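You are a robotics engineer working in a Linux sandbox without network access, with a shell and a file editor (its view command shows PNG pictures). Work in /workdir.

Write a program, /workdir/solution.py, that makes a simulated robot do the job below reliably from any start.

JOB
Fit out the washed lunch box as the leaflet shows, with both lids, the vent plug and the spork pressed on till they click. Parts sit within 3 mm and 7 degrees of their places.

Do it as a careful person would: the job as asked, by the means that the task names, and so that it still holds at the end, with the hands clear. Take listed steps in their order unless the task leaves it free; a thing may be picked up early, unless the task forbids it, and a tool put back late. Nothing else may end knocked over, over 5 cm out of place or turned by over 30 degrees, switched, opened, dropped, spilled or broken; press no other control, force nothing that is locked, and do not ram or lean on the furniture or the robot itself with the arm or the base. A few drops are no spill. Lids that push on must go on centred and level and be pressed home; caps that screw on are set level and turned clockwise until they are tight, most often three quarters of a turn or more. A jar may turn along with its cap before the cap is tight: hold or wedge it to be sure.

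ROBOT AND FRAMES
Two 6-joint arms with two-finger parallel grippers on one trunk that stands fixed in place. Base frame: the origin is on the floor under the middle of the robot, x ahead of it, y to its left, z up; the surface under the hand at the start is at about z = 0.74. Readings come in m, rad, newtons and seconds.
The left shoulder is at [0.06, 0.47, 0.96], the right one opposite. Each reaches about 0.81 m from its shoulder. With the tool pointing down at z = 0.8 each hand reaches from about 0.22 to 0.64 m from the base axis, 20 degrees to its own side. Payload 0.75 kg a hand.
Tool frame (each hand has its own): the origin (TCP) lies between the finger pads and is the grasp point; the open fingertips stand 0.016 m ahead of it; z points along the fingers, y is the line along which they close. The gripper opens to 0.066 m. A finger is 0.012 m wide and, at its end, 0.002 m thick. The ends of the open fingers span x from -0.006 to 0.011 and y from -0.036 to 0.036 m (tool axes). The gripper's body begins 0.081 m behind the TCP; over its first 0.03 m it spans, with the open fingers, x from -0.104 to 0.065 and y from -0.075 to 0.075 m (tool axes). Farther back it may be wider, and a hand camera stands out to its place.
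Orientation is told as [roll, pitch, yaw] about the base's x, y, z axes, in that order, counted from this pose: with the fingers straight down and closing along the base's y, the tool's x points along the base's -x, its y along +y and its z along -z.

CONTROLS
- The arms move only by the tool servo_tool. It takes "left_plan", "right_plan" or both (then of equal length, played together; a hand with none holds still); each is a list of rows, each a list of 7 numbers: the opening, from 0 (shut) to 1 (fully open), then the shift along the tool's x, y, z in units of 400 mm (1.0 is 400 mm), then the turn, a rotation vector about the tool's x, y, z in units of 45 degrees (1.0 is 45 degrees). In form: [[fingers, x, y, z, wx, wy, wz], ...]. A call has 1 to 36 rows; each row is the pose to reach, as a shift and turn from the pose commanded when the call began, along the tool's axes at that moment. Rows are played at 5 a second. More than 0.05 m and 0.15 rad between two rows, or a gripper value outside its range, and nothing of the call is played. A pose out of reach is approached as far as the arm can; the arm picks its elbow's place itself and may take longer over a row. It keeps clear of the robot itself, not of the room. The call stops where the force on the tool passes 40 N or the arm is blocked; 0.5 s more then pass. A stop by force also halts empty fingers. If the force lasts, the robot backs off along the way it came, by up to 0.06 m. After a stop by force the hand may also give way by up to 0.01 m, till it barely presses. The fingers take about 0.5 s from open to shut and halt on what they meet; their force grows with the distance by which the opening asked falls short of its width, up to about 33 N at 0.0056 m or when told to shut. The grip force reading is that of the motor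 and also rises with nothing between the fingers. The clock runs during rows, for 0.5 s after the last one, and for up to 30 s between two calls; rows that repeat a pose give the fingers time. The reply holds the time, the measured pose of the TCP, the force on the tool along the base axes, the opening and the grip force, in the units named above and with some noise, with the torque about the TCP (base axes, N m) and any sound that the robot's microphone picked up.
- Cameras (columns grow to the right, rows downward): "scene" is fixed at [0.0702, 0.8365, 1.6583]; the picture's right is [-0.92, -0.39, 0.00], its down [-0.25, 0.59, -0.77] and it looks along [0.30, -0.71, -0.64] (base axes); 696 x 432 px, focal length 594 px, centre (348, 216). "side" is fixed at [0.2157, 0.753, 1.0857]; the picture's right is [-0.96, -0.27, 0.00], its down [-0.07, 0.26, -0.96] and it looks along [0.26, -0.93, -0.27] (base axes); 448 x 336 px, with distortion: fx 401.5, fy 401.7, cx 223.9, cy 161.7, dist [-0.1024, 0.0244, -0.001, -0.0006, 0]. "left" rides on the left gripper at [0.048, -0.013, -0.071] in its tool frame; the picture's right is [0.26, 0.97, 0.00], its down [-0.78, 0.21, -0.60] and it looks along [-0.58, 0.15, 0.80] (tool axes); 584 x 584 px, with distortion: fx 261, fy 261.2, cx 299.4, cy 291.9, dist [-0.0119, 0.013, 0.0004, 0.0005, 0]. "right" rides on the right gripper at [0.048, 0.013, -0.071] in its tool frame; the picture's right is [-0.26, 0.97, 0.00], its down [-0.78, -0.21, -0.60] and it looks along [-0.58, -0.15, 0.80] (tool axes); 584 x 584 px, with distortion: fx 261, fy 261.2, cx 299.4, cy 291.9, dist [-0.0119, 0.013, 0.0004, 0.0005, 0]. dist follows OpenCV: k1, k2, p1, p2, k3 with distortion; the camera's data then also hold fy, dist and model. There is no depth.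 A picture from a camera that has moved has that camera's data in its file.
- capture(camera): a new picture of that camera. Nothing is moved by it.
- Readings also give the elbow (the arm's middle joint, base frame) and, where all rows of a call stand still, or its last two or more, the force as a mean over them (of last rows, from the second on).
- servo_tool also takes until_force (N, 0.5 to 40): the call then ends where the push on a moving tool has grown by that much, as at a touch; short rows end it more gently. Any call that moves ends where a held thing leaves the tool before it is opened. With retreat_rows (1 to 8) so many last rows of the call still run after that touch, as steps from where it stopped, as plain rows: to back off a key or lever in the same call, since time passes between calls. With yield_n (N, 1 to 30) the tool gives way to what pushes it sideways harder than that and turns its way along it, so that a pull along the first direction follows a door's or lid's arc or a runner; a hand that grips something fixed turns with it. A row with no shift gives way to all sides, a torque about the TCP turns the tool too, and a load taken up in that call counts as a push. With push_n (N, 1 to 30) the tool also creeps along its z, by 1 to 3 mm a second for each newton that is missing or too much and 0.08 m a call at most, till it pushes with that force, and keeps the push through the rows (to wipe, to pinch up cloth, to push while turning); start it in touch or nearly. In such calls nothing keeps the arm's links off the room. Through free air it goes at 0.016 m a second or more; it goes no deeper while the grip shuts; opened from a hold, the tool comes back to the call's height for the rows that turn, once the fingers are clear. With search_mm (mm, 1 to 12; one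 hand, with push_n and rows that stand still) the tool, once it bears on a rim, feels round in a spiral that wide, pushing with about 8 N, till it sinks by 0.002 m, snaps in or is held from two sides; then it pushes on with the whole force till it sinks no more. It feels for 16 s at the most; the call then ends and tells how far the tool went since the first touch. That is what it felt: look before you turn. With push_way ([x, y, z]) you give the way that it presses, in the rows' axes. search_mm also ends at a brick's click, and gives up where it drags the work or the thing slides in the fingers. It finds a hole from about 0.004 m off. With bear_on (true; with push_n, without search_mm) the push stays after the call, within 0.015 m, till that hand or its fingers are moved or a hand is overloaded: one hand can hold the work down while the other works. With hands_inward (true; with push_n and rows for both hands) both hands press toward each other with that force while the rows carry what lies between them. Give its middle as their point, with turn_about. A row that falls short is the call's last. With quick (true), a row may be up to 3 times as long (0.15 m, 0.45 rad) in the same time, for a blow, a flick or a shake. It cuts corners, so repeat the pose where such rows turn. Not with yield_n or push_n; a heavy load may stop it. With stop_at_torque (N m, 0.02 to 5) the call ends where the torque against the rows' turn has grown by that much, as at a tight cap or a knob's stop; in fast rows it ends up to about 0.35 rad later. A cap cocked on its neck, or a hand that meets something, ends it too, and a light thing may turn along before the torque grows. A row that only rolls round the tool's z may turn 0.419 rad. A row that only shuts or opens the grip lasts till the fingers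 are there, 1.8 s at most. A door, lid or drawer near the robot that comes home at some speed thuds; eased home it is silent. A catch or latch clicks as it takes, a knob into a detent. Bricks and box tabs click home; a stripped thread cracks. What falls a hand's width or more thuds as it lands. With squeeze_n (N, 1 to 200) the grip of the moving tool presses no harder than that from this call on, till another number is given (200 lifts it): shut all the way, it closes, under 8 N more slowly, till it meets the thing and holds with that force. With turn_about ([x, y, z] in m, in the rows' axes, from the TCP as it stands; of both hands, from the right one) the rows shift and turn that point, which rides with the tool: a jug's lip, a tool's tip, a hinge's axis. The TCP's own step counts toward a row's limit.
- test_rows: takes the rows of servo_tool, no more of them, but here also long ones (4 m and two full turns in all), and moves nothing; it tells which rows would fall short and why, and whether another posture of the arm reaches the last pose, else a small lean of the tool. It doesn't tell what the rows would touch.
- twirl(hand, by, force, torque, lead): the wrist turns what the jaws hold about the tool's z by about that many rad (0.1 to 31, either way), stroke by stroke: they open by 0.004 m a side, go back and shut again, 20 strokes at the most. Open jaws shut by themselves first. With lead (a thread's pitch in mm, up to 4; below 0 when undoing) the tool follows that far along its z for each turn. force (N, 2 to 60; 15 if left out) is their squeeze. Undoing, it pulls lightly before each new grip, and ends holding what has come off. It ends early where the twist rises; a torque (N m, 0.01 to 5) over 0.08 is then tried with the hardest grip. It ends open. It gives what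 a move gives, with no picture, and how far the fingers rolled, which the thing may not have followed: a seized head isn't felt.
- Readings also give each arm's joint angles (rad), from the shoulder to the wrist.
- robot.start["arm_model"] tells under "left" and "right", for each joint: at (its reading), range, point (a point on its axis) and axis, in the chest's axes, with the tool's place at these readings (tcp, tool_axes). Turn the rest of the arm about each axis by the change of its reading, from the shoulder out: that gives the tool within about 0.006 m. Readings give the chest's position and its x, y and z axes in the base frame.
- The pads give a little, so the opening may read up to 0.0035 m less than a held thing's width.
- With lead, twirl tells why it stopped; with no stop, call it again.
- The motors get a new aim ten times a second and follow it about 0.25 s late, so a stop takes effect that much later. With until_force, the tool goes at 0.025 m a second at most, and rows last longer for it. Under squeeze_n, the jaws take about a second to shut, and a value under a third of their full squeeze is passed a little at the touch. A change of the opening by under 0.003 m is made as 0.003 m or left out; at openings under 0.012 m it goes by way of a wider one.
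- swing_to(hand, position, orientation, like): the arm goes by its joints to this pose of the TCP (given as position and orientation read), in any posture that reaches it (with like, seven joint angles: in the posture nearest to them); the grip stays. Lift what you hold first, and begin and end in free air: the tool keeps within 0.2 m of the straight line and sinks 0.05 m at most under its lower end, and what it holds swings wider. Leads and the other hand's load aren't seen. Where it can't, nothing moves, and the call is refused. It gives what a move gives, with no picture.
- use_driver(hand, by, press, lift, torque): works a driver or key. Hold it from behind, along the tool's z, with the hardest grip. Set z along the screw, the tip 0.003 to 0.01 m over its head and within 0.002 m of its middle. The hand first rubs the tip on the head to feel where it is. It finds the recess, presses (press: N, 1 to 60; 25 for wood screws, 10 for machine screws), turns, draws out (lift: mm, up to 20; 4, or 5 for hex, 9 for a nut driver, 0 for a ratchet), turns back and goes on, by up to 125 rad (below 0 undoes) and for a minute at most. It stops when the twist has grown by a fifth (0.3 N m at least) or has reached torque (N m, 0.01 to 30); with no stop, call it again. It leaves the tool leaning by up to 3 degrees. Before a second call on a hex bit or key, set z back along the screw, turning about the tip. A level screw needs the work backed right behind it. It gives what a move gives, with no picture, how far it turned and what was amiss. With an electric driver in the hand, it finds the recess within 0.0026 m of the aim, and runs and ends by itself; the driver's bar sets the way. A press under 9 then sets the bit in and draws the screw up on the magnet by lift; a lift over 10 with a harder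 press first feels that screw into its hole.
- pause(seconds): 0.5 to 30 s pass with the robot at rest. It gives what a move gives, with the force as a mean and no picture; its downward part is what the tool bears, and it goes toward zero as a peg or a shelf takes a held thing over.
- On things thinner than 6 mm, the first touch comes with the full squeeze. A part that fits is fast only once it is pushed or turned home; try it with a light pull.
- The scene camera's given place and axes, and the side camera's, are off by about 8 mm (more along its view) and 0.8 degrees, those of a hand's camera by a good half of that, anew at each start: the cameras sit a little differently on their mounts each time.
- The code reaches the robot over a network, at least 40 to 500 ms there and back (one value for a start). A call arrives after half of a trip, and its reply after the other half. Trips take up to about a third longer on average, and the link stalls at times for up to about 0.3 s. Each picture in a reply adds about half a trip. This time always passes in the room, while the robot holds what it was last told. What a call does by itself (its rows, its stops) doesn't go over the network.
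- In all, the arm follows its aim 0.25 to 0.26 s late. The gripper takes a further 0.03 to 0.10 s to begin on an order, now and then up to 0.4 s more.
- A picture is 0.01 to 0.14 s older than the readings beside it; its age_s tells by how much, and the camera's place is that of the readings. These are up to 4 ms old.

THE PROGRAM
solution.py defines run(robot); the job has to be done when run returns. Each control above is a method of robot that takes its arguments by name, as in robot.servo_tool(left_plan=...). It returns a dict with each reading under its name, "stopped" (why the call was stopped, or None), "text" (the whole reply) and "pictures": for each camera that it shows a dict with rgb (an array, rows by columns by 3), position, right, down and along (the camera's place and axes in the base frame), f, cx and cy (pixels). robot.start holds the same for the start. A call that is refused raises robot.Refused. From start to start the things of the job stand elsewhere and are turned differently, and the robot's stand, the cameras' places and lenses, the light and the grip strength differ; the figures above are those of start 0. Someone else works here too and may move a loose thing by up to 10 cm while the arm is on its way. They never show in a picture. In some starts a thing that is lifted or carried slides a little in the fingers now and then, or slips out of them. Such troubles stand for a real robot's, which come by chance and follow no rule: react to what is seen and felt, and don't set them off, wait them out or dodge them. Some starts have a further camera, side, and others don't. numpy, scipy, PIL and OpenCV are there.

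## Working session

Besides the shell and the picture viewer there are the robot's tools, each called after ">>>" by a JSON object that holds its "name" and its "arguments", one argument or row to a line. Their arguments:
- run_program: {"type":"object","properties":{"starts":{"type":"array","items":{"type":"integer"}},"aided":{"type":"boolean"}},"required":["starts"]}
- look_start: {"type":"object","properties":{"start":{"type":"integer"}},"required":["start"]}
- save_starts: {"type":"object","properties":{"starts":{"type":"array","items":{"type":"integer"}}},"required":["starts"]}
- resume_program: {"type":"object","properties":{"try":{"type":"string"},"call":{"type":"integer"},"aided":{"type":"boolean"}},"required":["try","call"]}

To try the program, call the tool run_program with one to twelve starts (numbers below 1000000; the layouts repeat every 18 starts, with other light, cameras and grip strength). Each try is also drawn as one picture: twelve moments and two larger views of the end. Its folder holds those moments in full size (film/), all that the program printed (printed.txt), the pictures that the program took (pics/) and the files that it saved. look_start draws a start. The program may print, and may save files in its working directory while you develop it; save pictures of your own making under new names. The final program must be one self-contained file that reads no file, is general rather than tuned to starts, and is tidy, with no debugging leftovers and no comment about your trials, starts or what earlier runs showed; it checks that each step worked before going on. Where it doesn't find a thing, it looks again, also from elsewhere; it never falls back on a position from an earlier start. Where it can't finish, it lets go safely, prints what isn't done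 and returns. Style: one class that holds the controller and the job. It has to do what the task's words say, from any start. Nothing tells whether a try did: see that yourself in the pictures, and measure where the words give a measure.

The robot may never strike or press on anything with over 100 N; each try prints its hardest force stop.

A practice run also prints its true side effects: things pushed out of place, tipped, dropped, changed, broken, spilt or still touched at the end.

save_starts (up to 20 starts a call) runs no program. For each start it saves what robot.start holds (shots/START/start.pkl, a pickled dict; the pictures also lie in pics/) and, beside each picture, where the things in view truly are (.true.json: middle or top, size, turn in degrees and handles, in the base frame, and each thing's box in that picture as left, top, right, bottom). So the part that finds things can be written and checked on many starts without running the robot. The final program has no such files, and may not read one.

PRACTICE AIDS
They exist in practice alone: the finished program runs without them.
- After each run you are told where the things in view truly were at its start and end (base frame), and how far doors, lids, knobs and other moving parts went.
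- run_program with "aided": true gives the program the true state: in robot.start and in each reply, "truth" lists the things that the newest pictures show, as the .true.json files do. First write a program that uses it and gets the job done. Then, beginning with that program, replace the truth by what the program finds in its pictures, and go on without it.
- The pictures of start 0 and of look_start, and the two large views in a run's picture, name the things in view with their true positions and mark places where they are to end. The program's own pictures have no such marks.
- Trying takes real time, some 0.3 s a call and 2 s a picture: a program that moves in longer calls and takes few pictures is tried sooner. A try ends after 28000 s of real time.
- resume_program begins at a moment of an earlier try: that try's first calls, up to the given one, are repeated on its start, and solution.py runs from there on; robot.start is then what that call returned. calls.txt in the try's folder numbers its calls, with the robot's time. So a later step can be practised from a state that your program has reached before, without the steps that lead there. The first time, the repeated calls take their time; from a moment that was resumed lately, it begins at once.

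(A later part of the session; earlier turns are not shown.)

```bash
cd /workdir; cat src/a_head.py src/b2_const.py src/b_shapes.py
```

```text
"""Fit out the lunch box as its leaflet shows.

Poses are 4 x 4 matrices in metres. The shapes of the things are given in millimetres, in frames
at the middle of their undersides. The hand cameras fit these shapes to the pictures; the same
fits tell how far the arms truly are from their readings.
"""
from copy import copy
from types import SimpleNamespace

import cv2
import numpy as np
from numpy.linalg import inv, norm
from scipy.optimize import least_squares
from scipy.spatial.distance import cdist

MM = 0.001
DEG = np.pi / 180
TABLE = 0.74
FALLEN = 25 * DEG       # a part that leans more has fallen over
HANDS = ("left", "right")

# ---------------------------------------------------------------- geometry


def turn(vector):
    """Rotation matrices of rotation vectors."""
    vector = np.asarray(vector, float)
    angle = norm(vector, axis=-1)[..., None, None]
    cross = np.cross(np.eye(3), vector[..., None, :])
    return (np.eye(3) + np.sinc(angle / np.pi) * cross
            + 0.5 * np.sinc(angle / (2 * np.pi)) ** 2 * cross @ cross)


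def turn_of(matrix):
    """Rotation vector of a rotation by less than half a turn."""
    axis = 0.5 * (matrix[[2, 0, 1], [1, 2, 0]] - matrix[[1, 2, 0], [2, 0, 1]])
    return axis / np.sinc(np.arctan2(norm(axis), 0.5 * (np.trace(matrix) - 1)) / np.pi)


def about(axis, angle):
    """Rotation about the x (0), y (1) or z (2) axis."""
    return turn(np.multiply.outer(angle, np.eye(3)[axis]))


def frame(rotation=np.eye(3), position=(0, 0, 0)):
    shape = np.broadcast_shapes(np.shape(rotation)[:-2], np.shape(position)[:-1])
    pose = np.zeros(shape + (4, 4))
    pose[..., :3, :3], pose[..., :3, 3], pose[..., 3, 3] = rotation, position, 1
    return pose


def level(x, y, z=TABLE, yaw=0.0):
    return frame(about(2, yaw), np.stack(np.broadcast_arrays(x, y, z), -1))


def tipped(axis, *degrees):
    """Poses that are turned by these angles about the x (0) or y (1) axis."""
    return frame(about(axis, np.array(degrees) * DEG))


def nudge(step):
    """Pose of a shift and a rotation vector."""
    return frame(turn(step[3:]), step[:3])


def step_of(pose):
    return np.r_[pose[:3, 3], turn_of(pose[:3, :3])]


def raised(pose, height):
    return frame(position=(0, 0, height)) @ pose


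def apply(pose, points):
    return points @ np.swapaxes(pose[..., :3, :3], -1, -2) + pose[..., None, :3, 3]


def yaw_of(pose):
    return np.arctan2(pose[..., 1, 0], pose[..., 0, 0])


def lean_of(pose):
    return np.arccos(np.clip(pose[..., 2, 2], -1, 1))


def flatten(pose, z=None):
    return level(pose[0, 3], pose[1, 3], pose[2, 3] if z is None else z, yaw_of(pose))


def wrap(angle):
    return (angle + np.pi) % (2 * np.pi) - np.pi


def ramp(value, low, high):
    return np.clip((value - low) / (high - low), 0, 1)


# ---------------------------------------------------------------- arms

SHOULDER = {"left": np.array([0.06, 0.47, 0.96]), "right": np.array([0.06, -0.47, 0.96])}
UPPER_ARM, UPPER_BEND, FOREARM, WRIST_TO_TOOL = np.hypot(0.3, 0.06), np.arctan2(0.06, 0.3), 0.3, 0.1997
JOINT_LOW = np.array([-1.6, -1.1, 0.42, -1.7, 0.25, -2.75])
JOINT_HIGH = np.array([1.6, 1.195, 3.0, 1.7, 2.1, 2.75])
STIFFNESS = np.array([80.0, 390, 320, 45, 105, 50])
CORRECTION = np.array([4, 0.01, 0.01, 5, 6, 10]) / 1000
DOWN = np.diag([-1.0, 1, -1])
FULL_OPENING = 0.066
PAD = np.array([0.0034, 0, 0.016])      # middle of the fingertips in the tool frame


def tool_pose(hand, joints):
    """Waist, shoulder, elbow, forearm roll, wrist pitch and tool roll to the tool's pose."""
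    q = np.moveaxis(joints, -1, 0)
    waist = about(2, q[0])
    forearm = waist @ about(1, q[1] + q[2])
    tool = forearm @ about(2, q[3]) @ about(1, q[4]) @ about(2, q[5])
    upper = waist @ about(1, q[1] + UPPER_BEND)
    return frame(tool, SHOULDER[hand] + UPPER_ARM * upper[..., 2] + FOREARM * forearm[..., 2]
                 + WRIST_TO_TOOL * tool[..., 2])


def joints_of(hand, pose):
    """Inverse of tool_pose; out of reach the elbow comes out nearly straight."""
    x, y, z = np.moveaxis(pose[..., :3, 3] - WRIST_TO_TOOL * pose[..., :3, 2] - SHOULDER[hand], -1, 0)
    bend = (x * x + y * y + z * z - UPPER_ARM ** 2 - FOREARM ** 2) / (2 * UPPER_ARM * FOREARM)
    waist, elbow = np.arctan2(y, x), np.arccos(np.clip(bend, -1, 0.98))
    shoulder = (np.arctan2(np.hypot(x, y), z)
                - np.arctan2(FOREARM * np.sin(elbow), UPPER_ARM + FOREARM * np.cos(elbow)))
    wrist = about(1, -shoulder - elbow) @ about(2, -waist) @ pose[..., :3, :3]
    return np.stack([waist, shoulder - UPPER_BEND, elbow + UPPER_BEND,
                     np.arctan2(wrist[..., 1, 2], wrist[..., 0, 2]), lean_of(wrist),
                     np.arctan2(wrist[..., 2, 1], -wrist[..., 2, 0])], -1)


def jacobian(hand, joints, point):
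    """Shift of a point of the tool, and its turn, by each joint."""
    pose, moved = tool_pose(hand, joints), tool_pose(hand, joints + 1e-6 * np.eye(6))
    return np.array([np.r_[(each - pose)[:3] @ np.r_[point, 1], turn_of(each[:3, :3] @ pose[:3, :3].T)]
                     for each in moved]).T / 1e-6


def pointing(yaw, lean=0.0, toward=0.0):
    """Tool down and turned by yaw, with the fingertips then leant toward an azimuth."""
    return about(2, toward) @ about(1, -lean) @ about(2, yaw - toward) @ DOWN


def finger(opening, side, part):
    """Corners of a finger's tapered end, or of its root, in the tool frame."""
    sections = {"end": ((16, -1.6, 8.3, 0, 1.8), (-24, -15.4, 16.6, 3.6, 18.4)),
                "shank": ((-24, -15.4, 16.6, 1, 18.4), (-45, -21, 22, 1, 26)),
                "root": ((-33, 10, 19, 0, 21), (-40, 10, 25, 0, 23), (-47, -21, 28, 0, 26),
                         (-62, -21, 28, 0, 34))}[part]
    return np.array([(x * MM, side * (opening / 2 + y * MM), z * MM) for z, x0, x1, y0, y1 in sections
                     for x in (x0, x1) for y in (y0, y1)])


def grid(x, y, z):
    return np.stack(np.meshgrid(x, y, z), -1).reshape(-1, 3) * MM


GRIPPER_BODY = np.vstack([grid(np.linspace(-104, 65, 10), np.linspace(-75, 75, 9), -81),
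                          grid((45, 65), (-30, -10, 10, 30), -60), grid((-104, 65), (-75, 0, 75), (-111, -135))])


def gripper(opening):
    """Points on the gripper's underside, too close for a wall to pass between them, and how much room each needs."""
    points = np.concatenate([np.linspace(*finger(opening, side, part).reshape(2, 4, 3), count)
                             for side in (-1, 1) for part, count in (("end", 14), ("shank", 7))])
    points = np.linspace(points[..., :2, :], points[..., 2:, :], 3).reshape(-1, 3)
    return np.vstack([points, GRIPPER_BODY]), np.r_[np.zeros(len(points)), np.full(len(GRIPPER_BODY), 0.008)]


def gap_between(giver, taker):
    """How far two grippers at these poses stay apart when one passes a divider to the other."""
    (first, first_room), (second, second_room) = gripper(0.044), gripper(0.034)
    return (cdist(apply(giver, first), apply(taker, second)) - first_room[:, None] - second_room).min()


# ---------------------------------------------------------------- shapes

# hue, its tolerance (degrees), and the saturations between which a pixel comes to count
COLOURS = {"teal": (180, 18, 0.1, 0.5), "pale teal": (176, 26, 0.09, 0.2),
           "green": (72, 16, 0.4, 0.6), "yellow": (44, 7.5, 0.55, 0.7),
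           "blue": (215, 14, 0.25, 0.45), "red": (5, 9, 0.35, 0.55),
           "orange": (24, 9, 0.5, 0.66), "wood": (31, 9, 0.25, 0.4), "pink": (343, 12, 0.17, 0.32)}


def circle(radius, z, x=0, y=0):
    angle = np.linspace(0, 2 * np.pi, 40, endpoint=False)
    return np.c_[x + radius * np.cos(angle), y + radius * np.sin(angle), np.full(40, z)] * MM


def rounded(half_x, half_y, radius, z, x=0, y=0):
    angle = (np.arange(4)[:, None] + np.linspace(0, 1, 5)).ravel() * np.pi / 2
    corner = np.repeat([(1, 1), (-1, 1), (-1, -1), (1, -1)], 5, 0) * (half_x - radius, half_y - radius)
    return np.c_[corner + radius * np.c_[np.cos(angle), np.sin(angle)] + (x, y), np.full(20, z)] * MM


def pillow(half_x, half_y, radius, low, high, x=0):
    """A block with all its edges rounded."""
    return np.vstack([rounded(half_x - radius * (1 - c), half_y - radius * (1 - c), radius * c, z, x)
                      for c, s in ((1, 0), (0.87, 0.5), (0.5, 0.87), (0.02, 1))
                      for z in (low + radius * (1 - s), high - radius * (1 - s))])


def block(x, y, z):
    """Corners of a block from its ranges."""
    return np.array([(a, b, c) for a in x for b in y for c in z], float) * MM


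def lump(colour, *points):
    """A convex piece, seen by its outline."""
    return SimpleNamespace(colour=colour, points=np.vstack(points), inner=False, facing=1, opens=0)


def inlay(colour, *points):
    """A convex piece that is seen within the thing's outline."""
    return SimpleNamespace(colour=colour, points=np.vstack(points), inner=True, facing=1, opens=0)


def hole(colour, *points, opens=0):
    """An opening, seen by the colour round it; a cup's shows only from the way along z that it opens."""
    return SimpleNamespace(colour=colour, points=np.vstack(points), inner=True, facing=-1, opens=opens)


def shape(pieces, solids, symmetry, glass=(), fallen=None):
    """Solids are blocks that hide and obstruct, glass only obstructs; symmetry is the least turn
    that changes nothing. A thing may show other pieces when it has fallen over."""
    bounds = np.array([(solid.min(0), solid.max(0)) for solid in (*solids, *glass)])
    turns = frame(about(2, np.arange(0, 360, symmetry or 15) * DEG))
    return SimpleNamespace(pieces=pieces, fallen=fallen or pieces, solids=bounds, opaque=bounds[:len(solids)],
                           symmetry=symmetry, turns=turns, size=bounds[:, 1].max(0) - bounds[:, 0].min(0))

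TIPPY_PARTS = (*DIVIDERS, "plug")       # they may fall over whenever they are let go
BULKY_PARTS = ("ice pack", "lid")       # over their places they hide the box, so it is first looked at from aside
VAGUE_PARTS = ("pot lid", "spork")      # in the hand, some of their outline fits badly even when they have not slid
ROW_UNITS = np.array([0.4] * 3 + [np.pi / 4] * 3)
MOUNT_SPREAD = np.array([3 * MM, 3 * MM, 7 * MM, 0.4 * DEG, 0.4 * DEG, 0.4 * DEG])
MOUNT_FLOOR = np.array([0.3 * MM, 0.3 * MM, 0.4 * MM, 0.12 * DEG, 0.12 * DEG, 0.12 * DEG])
ERROR_SPREAD = np.r_[np.array([1.2, 0.4, 0.4, 4, 2.5, 0.8]) * DEG, 6 * MM, 6 * MM, 4 * MM, MOUNT_SPREAD]
SIGHTING_FLOOR = np.array([0.4 * MM, 0.4 * MM, 0.4 * MM, 0.15 * DEG, 0.15 * DEG, 0.15 * DEG])
STANDING = np.array([10 * MM, 10 * MM, 0.7 * MM, 0.3 * DEG, 0.3 * DEG, 10 * DEG])
LOOSE = np.array([20 * MM, 20 * MM, 20 * MM, 5 * DEG, 5 * DEG, 10 * DEG])

FEET = {"long divider": (0.01,), "short divider": (0.01,), "spork": (0.012, 0)}
WORKSPACE = np.array([(0.2, -0.62), (0.74, 0.48)])
LEFT_BOUND = 0.38       # beyond it stand things that do not belong to the job
CALIBRATION_VIEWS = ((0, 10, 0.2), (-80, 20, 0.2), (-140, 10, 0.24), (140, 25, 0.24), (70, 10, 0.2), (0, 35, 0.22))
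LOW_VIEWS = np.array([frame(pointing(yaw, 40 * DEG, yaw), about(2, yaw) @ (-back, 0, height))
                      for yaw in np.arange(0, 360, 20) * DEG for back, height in ((0.03, 0.045), (0.06, 0.08))])
SAFE_HEIGHT = 0.9
UPRIGHT = np.eye(3)
MEETINGS = np.array([frame(about(2, yaw * DEG) @ about(0, tilt * DEG), (x, y, 0.92))
                     for x in (0.28, 0.34, 0.4) for y in (-0.06, 0, 0.06)
                     for yaw in range(0, 360, 15) for tilt in (-54, -45, -36, 36, 45, 54)])
STAND_EDGE = np.array([0.185, 0.865])       # x and z of the upper front edge
LEAFLET_WIDTH, LEAFLET_SLOPE = 0.42, 0.4
PARKED = {hand: frame(pointing(0), (0.36, SHOULDER[hand][1], 1.02)) for hand in HANDS}
LIFT = 0.03
MOVED = 0.012       # two sightings of a thing that lies still are closer than this
ROOM = {"rack": 0.012, "lid": 0.012, "long divider": 0.012, "short divider": 0.012}
BLEEDING = 0.3
UNMOVED = np.array([1.5 * MM, 1.5 * MM, 0.7 * MM, 0.3 * DEG, 0.3 * DEG, 1 * DEG])
IN_HAND = np.array([0.4 * MM, 0.3 * MM, 0.3 * MM, 0.3 * DEG, 0.3 * DEG, 0.3 * DEG])
GUIDED = np.array([0.7 * MM, 0.4 * MM, 1.0 * MM, 0.7 * DEG, 1.5 * DEG, 0.3 * DEG])
SEATED = np.array([1.5 * MM, 1.5 * MM, 0.5 * MM, 0.2 * DEG, 0.2 * DEG, 2 * DEG])
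PICKED = np.array([1.2 * MM, 0.6 * MM, 0.8 * MM, 0.6 * DEG, 0.7 * DEG, 0.7 * DEG])
SLIPPED = np.array([1.0 * MM, 0.3 * MM, 1.0 * MM, 0.1 * DEG, 0.7 * DEG, 0.1 * DEG])
PASSED = np.array([2 * MM, 2 * MM, 2 * MM, 0.4 * DEG, 0.4 * DEG, 0.4 * DEG])
ROW6 = np.array([MM] * 3 + [DEG] * 3)  #dev


def divider(colour, half, *ribs):
    plate = block((-half, half), (-1.5, 1.5), (0, 36))
    tab = np.vstack([block((-17, 17), (-1.5, 1.5), (36,)), block((-13, 13), (-1.5, 1.5), (48,))])
    return shape([lump(colour, piece) for piece in (plate, tab, *ribs)], [plate, tab, *ribs],
                 360 if ribs else 180)


SHAPES = {
    "box": shape(
        [lump("teal", rounded(93, 59, 9.8, 60), rounded(93, 59, 9.5, 4.8)),
         hole("teal", circle(23.2, 11.8, 49, -29), circle(23.2, 4, 49, -29))],
        [block((-93, 93), y, (0, 60)) for y in ((-59, -56.5), (56.5, 59))]
        + [block(x, (-59, 59), (0, 60)) for x in ((-93, -90.5), (90.5, 93))]
        + [block((2, 14), y, (0, 45)) for y in ((-57, -50), (50, 57))] + [block((84, 91), (-6, 6), (0, 45))], 360),
    "pot": shape([lump("white", circle(19, 40)), hole("white", circle(16, 40))],
                 [block((-19, 19), (-19, 19), (0, 40))], 0,
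                 fallen=[lump("bright", circle(19, 0), circle(19, 40)), hole("bright", circle(16, 40), opens=1)]),
    "pot lid": shape([lump("red", circle(22.5, 0), circle(22.5, 12))],
                     [block((-21, 21), (-21, 21), (0, 12))], 0,
                     fallen=[lump("red", circle(22.5, 0), circle(22.5, 12)),
                             hole("bright", circle(19.7, 0), opens=-1)]),
    "long divider": divider("green", 55.5, block((-4.5, 4.5), (-7.5, -1.5), (0, 36))),
    "short divider": divider("yellow", 39.5),
    "ice pack": shape([lump("blue", pillow(21, 47, 4, 0, 22))], [block((-21, 21), (-47, 47), (0, 22))], 180),
    "lid": shape(
        [lump("teal", rounded(36, 6.9, 3.5, 11.5), pillow(36, 6.9, 3.7, 26, 34)),
         lump("teal", circle(10, 10, 0, 36), circle(10, 18.4, 0, 36))]
        + [lump("teal", block((x - 4.9, x + 4.9), (-36 + 7.6 * side, -36 + 10 * side), (10, 16.2)))
           for x in (-48, 8) for side in (-1, 1)]
        + [lump("teal", block((71.2 * side, 74 * side), (-43, -29), (10, 16))) for side in (-1, 1)]
        + [lump("pale teal", block((-80, 80), (51.1 * side, 55.6 * side), (5.8,))) for side in (-1, 1)]
        + [lump("pale teal", block((85.1 * side, 89.6 * side), (-46, 46), (5.8,))) for side in (-1, 1)],
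        [block((-36, 36), (-7, 7), (10, 34)), block((-7, 7), (29, 43), (10, 18))], 360,
        glass=[block((-95, 95), (-61, 61), (6, 10))]),
    "plug": shape([lump("pink", circle(10, 8.7), circle(10, 20)),
                   lump("pink", circle(3.5, 0), circle(5.5, 2), circle(5.5, 9))],
                  [block((-10, 10), (-10, 10), (9, 20))], 0),
    "spork": shape(
        [lump("orange", pillow(48.3, 6.4, 3.1, 4.8, 11.5, -21.7)),
         lump("orange", *(block((x,), (-y, y), z) for x, y, z in (
             (24.3, 6.5, (0, 7.3)), (38, 14.6, (1,)), (51, 15.9, (3.5,)), (70, 12.2, (2.5,)))))],
        [block((-70, 25), (-6.4, 6.4), (5, 11)), block((25, 70), (-16, 16), (0, 6))], 360),
    "rack": shape([lump("wood", block((-62, 62), (-45, 45), (0, 10)))],
                  [block((-62, 62), (-45, 45), (0, 10))], 180,
                  glass=[block((x - 9, x + 9), (y - 8, y + 8), (10, 30)) for x in (-30, 30) for y in (-22, 22)]),
}
RING_TOP = [inlay("grey", circle(23.2, 11.8, 49, -29)), hole("grey", circle(20.9, 11.8, 49, -29))]
VEILED_BOX = [lump("tint", SHAPES["box"].pieces[0].points)]


def pieces_of(name, pose):
    return SHAPES[name].fallen if lean_of(pose) > FALLEN else SHAPES[name].pieces


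def pinches(*spots, most=45):
    """Tool poses that pinch a thing at (x, y, z), closing across a yaw, with every lean up to the most."""
    leans = np.arange(-most, most + 1, 5) * DEG
    return np.concatenate([frame(pointing(yaw * DEG, leans, yaw * DEG), np.array(spot) * MM)
                           for *spot, yaw in spots]) @ frame(position=(0, 0, 0.003) - PAD)


def handling(width, gap, release, *spots, most=45):
    """How wide a thing is at its grips, and how much wider the fingers open to take it and to let it go.
    Rests are the tilts at which it is set down after a fall, the most wanted first."""
    return SimpleNamespace(width=width * MM, gap=gap * MM, release=release * MM, sink=0,
                           grips=pinches(*spots, most=most), rests=[tipped(0, 0), tipped(0, 90)])


def by_the_edges(*places):
    """Grips across the height of a divider that lies on either face, at these places along it.
    The fingers sink on till they touch what it lies on."""
    how = handling(36, 12, 8, (0, 0, 3, 0), (0, 0, 3, 180), most=35)
    how.sink, how.rests = 6 * MM, [tipped(0, 90, -90)]
    how.grips = np.concatenate([frame(about(0, face * DEG), np.array((side * x, 0, 18)) * MM) @ how.grips
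                                for x in places for side in (-1, 1) for face in (-90, 90)])
    return how


def by_the_faces():
    """Grips across the thickness of the ice pack when it lies on a long side. It is set down leaning,
    and sinks onto its underside."""
    how = handling(22, 16, 28, (0, 0, 0, 90))
    how.grips, how.rests = frame(about(1, -90 * DEG), (-11 * MM, 0, 11 * MM)) @ how.grips, [tipped(1, 52)]
    return how


HANDLING = {
    "box": handling(2.5, 16, 9, *((x, y, 44, yaw) for x in (-40, -16, 34) for y in (-57.8, 57.8) for yaw in (0, 180)),
                    *((x, y, 44, yaw) for x, y in ((-91.8, 0), (91.8, 26)) for yaw in (-90, 90))),
    "pot": handling(38, 16, 8, (0, 0, 26, 0)),
    "pot lid": handling(45, 14, 8, (0, 0, 5.5, 0)),
    "long divider": handling(9, 16, 8, (0, -3, 27, 0), (0, -3, 27, 180)),
    "short divider": handling(3, 16, 9, (0, 0, 35, 0)),
    "ice pack": handling(42, 14, 5, (0, 0, 12, 90)),
    "lid": handling(14, 16, 10, (0, 0, 18, 0), (0, 0, 18, 180)),
    "plug": handling(20, 16, 8, (0, 0, 14, 0)),
    "spork": handling(13, 14, 8, (-14, 0, 6.5, 0), (-14, 0, 6.5, 180)),
}
# for the parts that can fall over
RIGHTING = {"long divider": by_the_edges(30, 44), "short divider": by_the_edges(28),
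            "pot": handling(38, 16, 8, (0, 0, 20, 90), most=145),
            "pot lid": handling(45, 14, 8, (0, 0, 6, 90), most=180),
            "ice pack": handling(42, 14, 8, (0, 0, 11, 90), most=180),
            "plug": handling(20, 16, 8, (0, 0, 13, 90), most=145)}
ON_ITS_SIDE = by_the_faces()
SQUARE_TILTS = np.concatenate([tipped(0, 0, 90, 180, 270), tipped(1, 90, 270)])
# the tilts that are tried for them in the pictures
TILTS = {**dict.fromkeys(RIGHTING, tipped(0, *range(0, 181, 30))), "long divider": tipped(0, *range(0, 360, 30)),
         "ice pack": np.concatenate([tipped(0, 0, 30, 60, 90), tipped(1, 30, 60, 90)])}


def resting(name, tilt):
    """A tilted part with its middle over the origin and its lowest point at that height."""
    corners = apply(tilt, np.vstack([piece.points for piece in SHAPES[name].fallen]))
    low, high = corners.min(0), corners.max(0)
    return frame(position=-np.r_[(low + high)[:2] / 2, low[2]]) @ tilt


def seat(host, x, y, z, yaw, stops, within, skew=0, drop=0, clicks=False):
    """A part's place in its host; the heights above it at which it is lined up, and under which it
    has entered. A part as long as its gap passes the rim skewed. One for whose grip there is no room
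    is let go in its guides, and drops."""
    return SimpleNamespace(host=host, pose=level(x * MM, y * MM, z * MM, yaw * DEG), stops=np.array(stops) * MM,
                           within=within * MM, skew=skew * DEG, drop=drop * MM, clicks=clicks)


def presses(x, top, every):
    """Tool poses, every so many degrees round, whose fingertips first touch a part's top at x."""
    tools = pinches(*((x, 0, top, yaw) for yaw in range(90, 450, every)))
    return tools @ frame(position=np.outer(np.sign(tools[:, 2, 0].round(3)), (5 * MM, 0, 0)) - (0, 0, 3 * MM))


# in the leaflet's order
SEATS = {
    "pot": seat("box", 49, -29, 4, 0, (66, 16), 6.5),
    "pot lid": seat("pot", 0, 0, 32, 0, (35, 16), 4, clicks=True),
    "long divider": seat("box", 8, 0, 4, 90, (64, 51), 18, skew=16, drop=9),
    "short divider": seat("box", 50, 0, 4, 0, (64, 52), 22, skew=20, drop=13),
    "ice pack": seat("box", -43, 0, 4, 0, (66, 18), 4),
    "lid": seat("box", 0, 0, 54.5, 0, (45, 14), 4, clicks=True),
    "plug": seat("lid", 0, 36, 10, 0, (30, 14), 7.2, clicks=True),
    "spork": seat("lid", 0, -36, 10, 0, (30, 15), 6.5, clicks=True),
}
PRESSING = {name: presses(x, top, every) for name, x, top, every in (
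    ("pot lid", 0, 12, 30), ("long divider", 0, 48, 180), ("short divider", 0, 48, 180),
    ("lid", 0, 34, 30), ("plug", 0, 20, 30), ("spork", -14, 11.5, 90))}
DIVIDERS = ("long divider", "short divider")
SMALL_PARTS = ("pot", "pot lid", "ice pack", "plug")
```

```bash
cd /workdir; cat src/e_plan.py
```

```text
    # ------------------------------------------------------------ planning

    @staticmethod
    def clearance(poses, points, room, scene):
        """How far points that need this room stay from the things when they come down to these poses."""
        least = (apply(poses, points)[..., 2] - room).min(-1) - TABLE + 0.002
        for name, pose in scene.items():
            if norm(poses[..., :2, 3] - pose[:2, 3], axis=-1).min() > 0.28:
                continue
            local = np.float32(apply(inv(pose) @ poses, points))
            for low, high in SHAPES[name].solids:
                radius = 0 if SHAPES[name].symmetry else high[0]
                x, y = (abs(local[..., k] - (low[k] + high[k]) / 2) - (high[k] - low[k]) / 2 + radius for k in (0, 1))
                beside = np.hypot(np.maximum(x, 0), np.maximum(y, 0)) + np.minimum(np.maximum(x, y), 0) - radius
                least = np.minimum(least, (np.maximum(beside, local[..., 2] - high[2]) - room).min(-1))
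        return least

    def crowding(self, poses, opening, scene):
        gap = self.clearance(poses, *gripper(opening), scene)
        return np.where(gap > 0.5 * MM, 3 * ramp(gap, 6 * MM, 0) ** 2, np.inf)

    def strain(self, hand, poses, lift, grips=np.eye(4)):
        """Cost of tool poses, or of grips on things at these poses, and of lifting from them:
        a stretched arm and a leaning tool are clumsy."""
        wrist = (poses[..., :3, :] @ (grips @ (0, 0, -WRIST_TO_TOOL, 1))[..., None])[..., 0]
        wrist -= SHOULDER[hand] + self.arms[hand].errors[6:9]
        stretch = np.maximum(norm(wrist, axis=-1), norm(wrist + (0, 0, lift), axis=-1))
        slant, down = ((poses[..., 2, :] * grips[..., axis]).sum(-1) for axis in (1, 2))
        cost = (np.maximum(stretch - 0.56, 0) / 0.015) ** 2 + 12 * (1 + down) + 200 * slant ** 2
        return np.where((stretch < 0.6) & (down < -0.55) & (abs(slant) < 0.66), cost, np.inf)

    def access(self, hand, tools, lift, opening, scene):
        """Cost of coming down to these tool poses."""
        cost = self.strain(hand, tools, lift)
        near = np.isfinite(cost)
        if near.any():
            tools = tools[near]
            joints = self.joints_for(hand, np.array([tools, raised(tools, lift)]))
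            free = ((joints > JOINT_LOW) & (joints < JOINT_HIGH)).all((0, 2)) & (self.body_room(tools) > 0.012)
            extra = 0.08 * joints[0, :, 5] ** 2 + self.crowding(tools, opening, scene) + self.misgiving(tools)
            cost[near] += np.where(free, extra, np.inf)
        return cost

    def others(self, name):
        return {other: pose for other, pose in self.scene().items() if other != name}

    def grips_at(self, name, pose):
        """Tool poses of each grip on each of a thing's equal turns."""
        return (pose @ SHAPES[name].turns)[:, None] @ self.handling[name].grips

    def pick_cost(self, hand, name):
        """Cost of each grip. Of slanting fingers the lower one comes to rest first; the spork is seen
        best with its handle under the camera."""
        how, tools = self.handling[name], self.grips_at(name, self.where[name])
        tools[..., 2, 3] += abs(tools[..., 2, 1]) * how.gap / 2
        bowl_first = (name == "spork") & (how.grips[:, 0, 0] > 0)
        return self.access(hand, tools, LIFT, how.width + how.gap, self.others(name)) + 0.8 * bowl_first

    def put_cost(self, hand, name, target, lift):
        how = self.handling[name]
        return self.access(hand, self.grips_at(name, target), lift, how.width + how.release, self.others(name))

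    def plan(self, name, target, lift, picks):
        """The best way to take a thing to the target with one grip, or None."""
        plans = []
        for hand, pick in picks.items():
            if np.isfinite(pick).any():
                put = self.put_cost(hand, name, target, lift)
                costs = pick.min(0) + put.min(0)
                best, turns = costs.argmin(), SHAPES[name].turns
                plans.append(SimpleNamespace(
                    hand=hand, cost=costs[best], grip=self.handling[name].grips[best],
                    source=self.where[name] @ turns[pick[:, best].argmin()], turn=turns[put[:, best].argmin()]))
        return min((plan for plan in plans if np.isfinite(plan.cost)), key=lambda plan: plan.cost, default=None)

    def meeting_cost(self, hand, grips):
        """Cost of each grip at each place where the hands can meet: the tool leans toward the other
        hand, and the joints keep off their limits, also when it draws back."""
        tools = MEETINGS @ grips[:, None]
        joints = self.joints_for(hand, np.array([tools, tools @ frame(position=(0, 0, -0.07))]))
        slack = np.minimum(joints - JOINT_LOW, JOINT_HIGH - joints).min((0, -1))
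        leaning = (tools[..., 2, 2] < -0.5) & (tools[..., 1, 2] * np.sign(SHOULDER[hand][1]) < -0.4)
        return np.where(leaning & (slack > 0.05), 3 * ramp(slack, 0.4, 0) ** 2 + 0.3 * joints[0, ..., 3] ** 2, np.inf)

    def plan_passing(self, name):
        """The best way to take a fallen divider by its edges and pass it to the hand that fits it, or None."""
        place, upright, plans = SEATS[name], copy(self), []
        upright.handling = HANDLING
        turns, edges, faces = SHAPES[name].turns, self.handling[name].grips, HANDLING[name].grips
        for giver, taker in (HANDS, HANDS[::-1]):
            pick = self.pick_cost(giver, name)[0] + 8 * edges[:, 0, 2] ** 2
            put = upright.put_cost(taker, name, raised(self.seat_pose(name), place.drop), place.stops[0] - place.drop)
            givings, takings = np.argsort(pick)[:40], np.argsort(put.min(0))[:16]
            giving = pick[givings, None] + self.meeting_cost(giver, edges[givings])
            for turned in turns:
                costs = giving[:, None] + put.min(0)[takings, None] + self.meeting_cost(taker, turned @ faces[takings])
                for index in np.argsort(costs.min(-1), axis=None)[:np.isfinite(costs.min(-1)).sum()]:
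                    given, taken = divmod(index, len(takings))
                    if gap_between(edges[givings[given]], turned @ faces[takings[taken]]) > 0.008:
                        plans.append(SimpleNamespace(
                            hand=giver, cost=costs[given, taken].min(), grip=edges[givings[given]],
                            source=self.where[name], meeting=MEETINGS[costs[given, taken].argmin()], taker=taker,
                            turned=turned, new_grip=faces[takings[taken]], turn=turns[put[:, takings[taken]].argmin()]))
                        break
        return min(plans, key=lambda plan: plan.cost, default=None)

    def plan_fitting(self, name):
        if name in DIVIDERS and self.has_fallen(name):
            return self.plan_passing(name)
        place = SEATS[name]
        return self.plan(name, raised(self.seat_pose(name), place.drop), place.stops[0] - place.drop, self.picks(name))

    def picks(self, name):
        return {hand: self.pick_cost(hand, name) for hand in HANDS}

    def seat_pose(self, name, box=None):
        """Where a part belongs, with the box where it is or at these poses."""
        host = SEATS[name].host
        if host == "box":
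            return (self.where["box"] if box is None else box) @ SEATS[name].pose
        return (self.scene()[host] if box is None else self.seat_pose(host, box)) @ SEATS[name].pose

    @staticmethod
    def apart(name, poses, other, pose):
        """Gap between the footprints of two things, at least."""
        offset = inv(pose) @ poses
        turned, shift = offset[..., :2, :2], offset[..., :2, 3]
        own, theirs = SHAPES[name].size[:2] / 2, SHAPES[other].size[:2] / 2
        along_theirs = abs(shift) - theirs - (abs(turned) @ own if SHAPES[name].symmetry else own)
        along_own = (abs(np.einsum("...ij,...i->...j", turned, shift)) - own
                     - (theirs @ abs(turned) if SHAPES[other].symmetry else theirs))
        return np.maximum(along_theirs, along_own).max(-1)

    def table_spots(self, name, pitch, half_width, yaws):
        """Poses at which a thing stands well on the table and short of the leaflet."""
        x, y, yaw = (values.ravel() for values in np.meshgrid(
            np.arange(0.24, 0.6, pitch), np.arange(-half_width, half_width, pitch), yaws))
        poses = level(x, y, TABLE, yaw)
        corners = grid((-500, 500), (-500, 500), 0) * SHAPES[name].size
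        return poses[(apply(inv(self.table_edge) @ poses, corners)[..., 0].min(-1) > 0.012)
                     & (apply(inv(self.leaflet) @ poses, corners)[..., 0].max(-1) < -0.03)]

    def reach_cost(self, hand, name, poses, lift, crowding=0):
        """Cost of each grip at each of many poses, by the arm's reach alone."""
        grips = SHAPES[name].turns[:, None] @ self.handling[name].grips
        return np.concatenate([(self.strain(hand, batch[:, None, None], lift, grips) + crowding).min(1)
                               for batch in np.array_split(poses, 1 + len(poses) // 200)])

    def fitting_cost(self, name, boxes):
        """Cost of fitting a part with the box at each of these poses; a small part may be put down on the way."""
        order = list(SEATS)
        home = level(0, 0)
        scene = {"box": home, **{part: self.seat_pose(part, home) for part in order[:order.index(name)]}}
        tools = self.grips_at(name, raised(self.seat_pose(name, home), SEATS[name].drop))
        crowding = self.crowding(tools, self.handling[name].width + self.handling[name].release, scene)
        picks = np.array([pick.min(0) for pick in self.picks(name).values()])[:, None]
        puts = np.array([self.reach_cost(hand, name, self.seat_pose(name, boxes), SEATS[name].stops[0], crowding)
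                         for hand in HANDS])
        detour = 4 + min(picks.min(), 10) if name in SMALL_PARTS else 30
        return np.minimum((picks + puts).min((0, 2)), np.minimum(detour + puts.min((0, 2)), 60))

    def rehearse(self, box, in_the_way):
        """Cost of the rest of the job with the box at this pose, with all obstacles and joint limits."""
        future, cost = copy(self), 0
        future.where = {name: pose for name, pose in {**self.where, "box": box}.items() if name not in in_the_way}
        future.fitted = dict(self.fitted)
        for name in (name for name in SEATS if name not in self.fitted):
            place, seat = SEATS[name], future.seat_pose(name)
            puts = np.array([future.put_cost(hand, name, raised(seat, place.drop), place.stops[0] - place.drop).min(0)
                             for hand in HANDS])
            picks = (np.zeros_like(puts) if name in in_the_way
                     else np.array([pick.min(0) for pick in future.picks(name).values()]))
            detour = 4 + picks.min() + puts.min() if name in SMALL_PARTS else np.inf
            cost += min((picks + puts).min(), detour, 60)
            future.fitted[name] = inv(box) @ seat
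            future.where.pop(name, None)
        return cost

    def work_place(self):
        """Where the box should stand for the arms to reach what is left to do, and the parts in the way."""
        boxes = self.table_spots("box", 0.012, 0.13, np.arange(0, 360, 15) * DEG)
        boxes = np.concatenate([[self.where["box"]], boxes[boxes[:, 0, 3] < 0.5]])
        blocks = {name: self.apart("box", boxes, name, pose) < ROOM.get(name, 0.025)
                  for name, pose in self.where.items() if name != "box"}
        picks = self.picks("box")
        moving = 3 + sum(np.where(block, 4 if name in SMALL_PARTS else np.inf, 0) for name, block in blocks.items())
        moving[0] = 0
        free = np.flatnonzero(np.isfinite(moving))
        cost = moving[free] + sum(self.fitting_cost(name, boxes[free]) for name in SEATS if name not in self.fitted)
        cost[1:] += np.min([(pick.min(0) + self.reach_cost(hand, "box", boxes[free[1:]], LIFT)).min(1)
                            for hand, pick in picks.items()], 0) / 2
        rehearsed = {}
        while len(rehearsed) < 30 and free[cost.argmin()] not in rehearsed:
            index = free[cost.argmin()]
            in_the_way = [name for name, block in blocks.items() if index and block[index]]
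            plan = self.plan("box", boxes[index], LIFT, picks) if index else SimpleNamespace(cost=0)
            exact = moving[index] + plan.cost / 2 + self.rehearse(boxes[index], in_the_way) if plan else 500
            offsets = inv(boxes[index]) @ boxes[free]
            alike = (norm(offsets[:, :2, 3], axis=1) < 0.03) & (abs(yaw_of(offsets)) < 5 * DEG)
            cost[alike] = np.maximum(cost[alike], exact + 0.01 * (free[alike] != index))
            rehearsed[index] = exact, boxes[index] if index else None, in_the_way
        return min(rehearsed.values(), key=lambda entry: entry[0])[1:]

    def free_spots(self, name, box, span):
        """Poses on the table, turned by up to the span, that are clear of everything, and how cramped they are."""
        spots = self.table_spots(name, 0.02, 0.34, np.arange(0, span or 1, 30) * DEG)
        scene = list(self.others(name).items()) + [("box", box)]
        gap = np.min([self.apart(name, spots, other, pose) for other, pose in scene], 0)
        return spots[gap > 0.028], 3 * ramp(gap[gap > 0.028], 0.06, 0.028)

    def resting_place(self, name, box):
        """A free spot to which a small part can be taken, and from which it can be fitted."""
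        spots, cost = self.free_spots(name, box, SHAPES[name].symmetry)
        picks, seat = self.picks(name), self.seat_pose(name, box)[None]
        rests = {hand: self.reach_cost(hand, name, spots, LIFT) for hand in HANDS}
        cost += np.min([(picks[hand].min(0) + rests[hand]).min(1) for hand in HANDS], 0)
        tidy = 10 * ramp(-self.handling[name].grips[:, 2, 2], np.cos(15 * DEG), np.cos(40 * DEG))
        onward = [(rests[hand] + tidy + self.reach_cost(hand, name, seat, SEATS[name].stops[0])).min(1)
                  for hand in HANDS]
        cost += np.minimum(np.min(onward, 0), 20) + 3 * norm(spots[:, :2, 3] - self.scene()[name][:2, 3], axis=1)
        for spot in spots[np.argsort(cost)[:20]]:
            plan = self.plan(name, spot, LIFT, picks)
            if plan:
                return spot, plan
        return None, None

    def supposing(self, name, pose):
        """A copy of the job in which a part lies at this pose."""
        future = copy(self)
        future.where, future.lying, future.handling = dict(self.where), dict(self.lying), dict(self.handling)
        future.lay(name, pose)
        return future

    def prospect(self, name, spot):
        """Cost of going on with a part from this spot: of fitting it, or of taking it to stand it up."""
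        future = self.supposing(name, flatten(spot, TABLE) if self.handling[name] is ON_ITS_SIDE else spot)
        if future.has_fallen(name) and name not in DIVIDERS:
            from_the_top = future.handling[name].grips[:, 2, 2] < -0.6
            return min(pick[:, from_the_top].min() for pick in future.picks(name).values())
        plan = future.plan_fitting(name)
        return min(plan.cost, 20) if plan else np.inf if name in DIVIDERS else 20

    def righting_place(self, name, box):
        """A free spot on which a fallen part can be stood up, or else be laid handily for going on."""
        picks = self.picks(name)
        for tilts in self.handling[name].rests:
            spots, cost = self.free_spots(name, box, 360 if lean_of(tilts[0]) else SHAPES[name].symmetry)
            spots = np.concatenate([spots @ resting(name, tilt) for tilt in tilts])
            cost = np.tile(cost, len(tilts)) + 10 * np.maximum(0.34 - spots[:, 0, 3], 0)
            reach = np.min([(picks[hand].min(0) + self.reach_cost(hand, name, spots, LIFT)).min(1)
                            for hand in HANDS], 0)
            order = np.argsort(cost + reach)[:np.isfinite(reach).sum()]
            options = []
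            for index in order[np.unique(np.geomspace(1, len(order), 120).astype(int)) - 1] if len(order) else ():
                plan = self.plan(name, spots[index], LIFT, picks)
                total = cost[index] + plan.cost + self.prospect(name, spots[index]) if plan else np.inf
                if np.isfinite(total):
                    options.append((total, spots[index], plan))
            if options:
                return min(options, key=lambda option: option[0])[1:]
        return None, None

    def racked(self):
        return [name for name in DIVIDERS if name in self.where and name not in self.shaken]

    def rack_cost(self, shift):
        """Cost of taking the dividers out of the rack if it were shifted so."""
        racked = {name: shift @ self.where[name] for name in self.racked()}
        scene, cost = {**self.scene(), **racked, "rack": shift @ self.where["rack"]}, 0
        for name, pose in racked.items():
            how, others = self.handling[name], {other: scene[other] for other in scene if other != name}
            cost += min(40, *(self.access(hand, self.grips_at(name, pose), LIFT, how.width + how.gap, others).min()
                              for hand in HANDS))
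        return cost

    def plan_towing(self):
        """How to draw the rack a little nearer by one of its dividers, or None if that gains nothing."""
        plans, still = [], self.rack_cost(np.eye(4))
        around = {name: pose for name, pose in self.where.items() if name not in (*self.racked(), "rack")}
        name = min(self.racked(), key=lambda name: self.where[name][0, 3])
        pose, how = self.where[name], self.handling[name]
        tilts = np.arange(-8, 9, 2) * DEG
        tools = (self.grips_at(name, pose).reshape(-1, 1, 4, 4) @ frame(position=PAD) @ frame(about(0, tilts))
                 @ frame(position=-PAD))
        picks = {hand: (self.access(hand, tools, LIFT, how.width + how.gap, self.others(name))
                        + 200 * tilts ** 2).ravel() for hand in HANDS}
        tools = tools.reshape(-1, 4, 4)
        for way, yaw in np.mgrid[-40:41:10, -21:22:7].reshape(2, -1).T * (MM, DEG):
            shift = pose @ level(0, way, 0, yaw) @ inv(pose)
            rack = shift @ self.where["rack"]
            offset = inv(self.rack_home) @ rack
            if (norm(offset[:2, 3]) > 0.042 or abs(yaw_of(offset)) > 22 * DEG or rack[0, 3] > self.where["rack"][0, 3]
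                    or any(self.apart("rack", rack, other, place) < 0.008 for other, place in around.items())):
                continue
            gain = still - self.rack_cost(shift) - 20 * abs(way) - 2 * abs(yaw)
            for hand, pick in picks.items() if gain > 3 else ():
                costs = pick + self.access(hand, shift @ tools, LIFT, how.width + how.gap, around)
                plans.append(SimpleNamespace(hand=hand, name=name, grip=inv(pose) @ tools[costs.argmin()],
                                             way=way, yaw=yaw, cost=0.2 * costs.min() - gain))
        return min((plan for plan in plans if plan.cost < 0), key=lambda plan: plan.cost, default=None)
```

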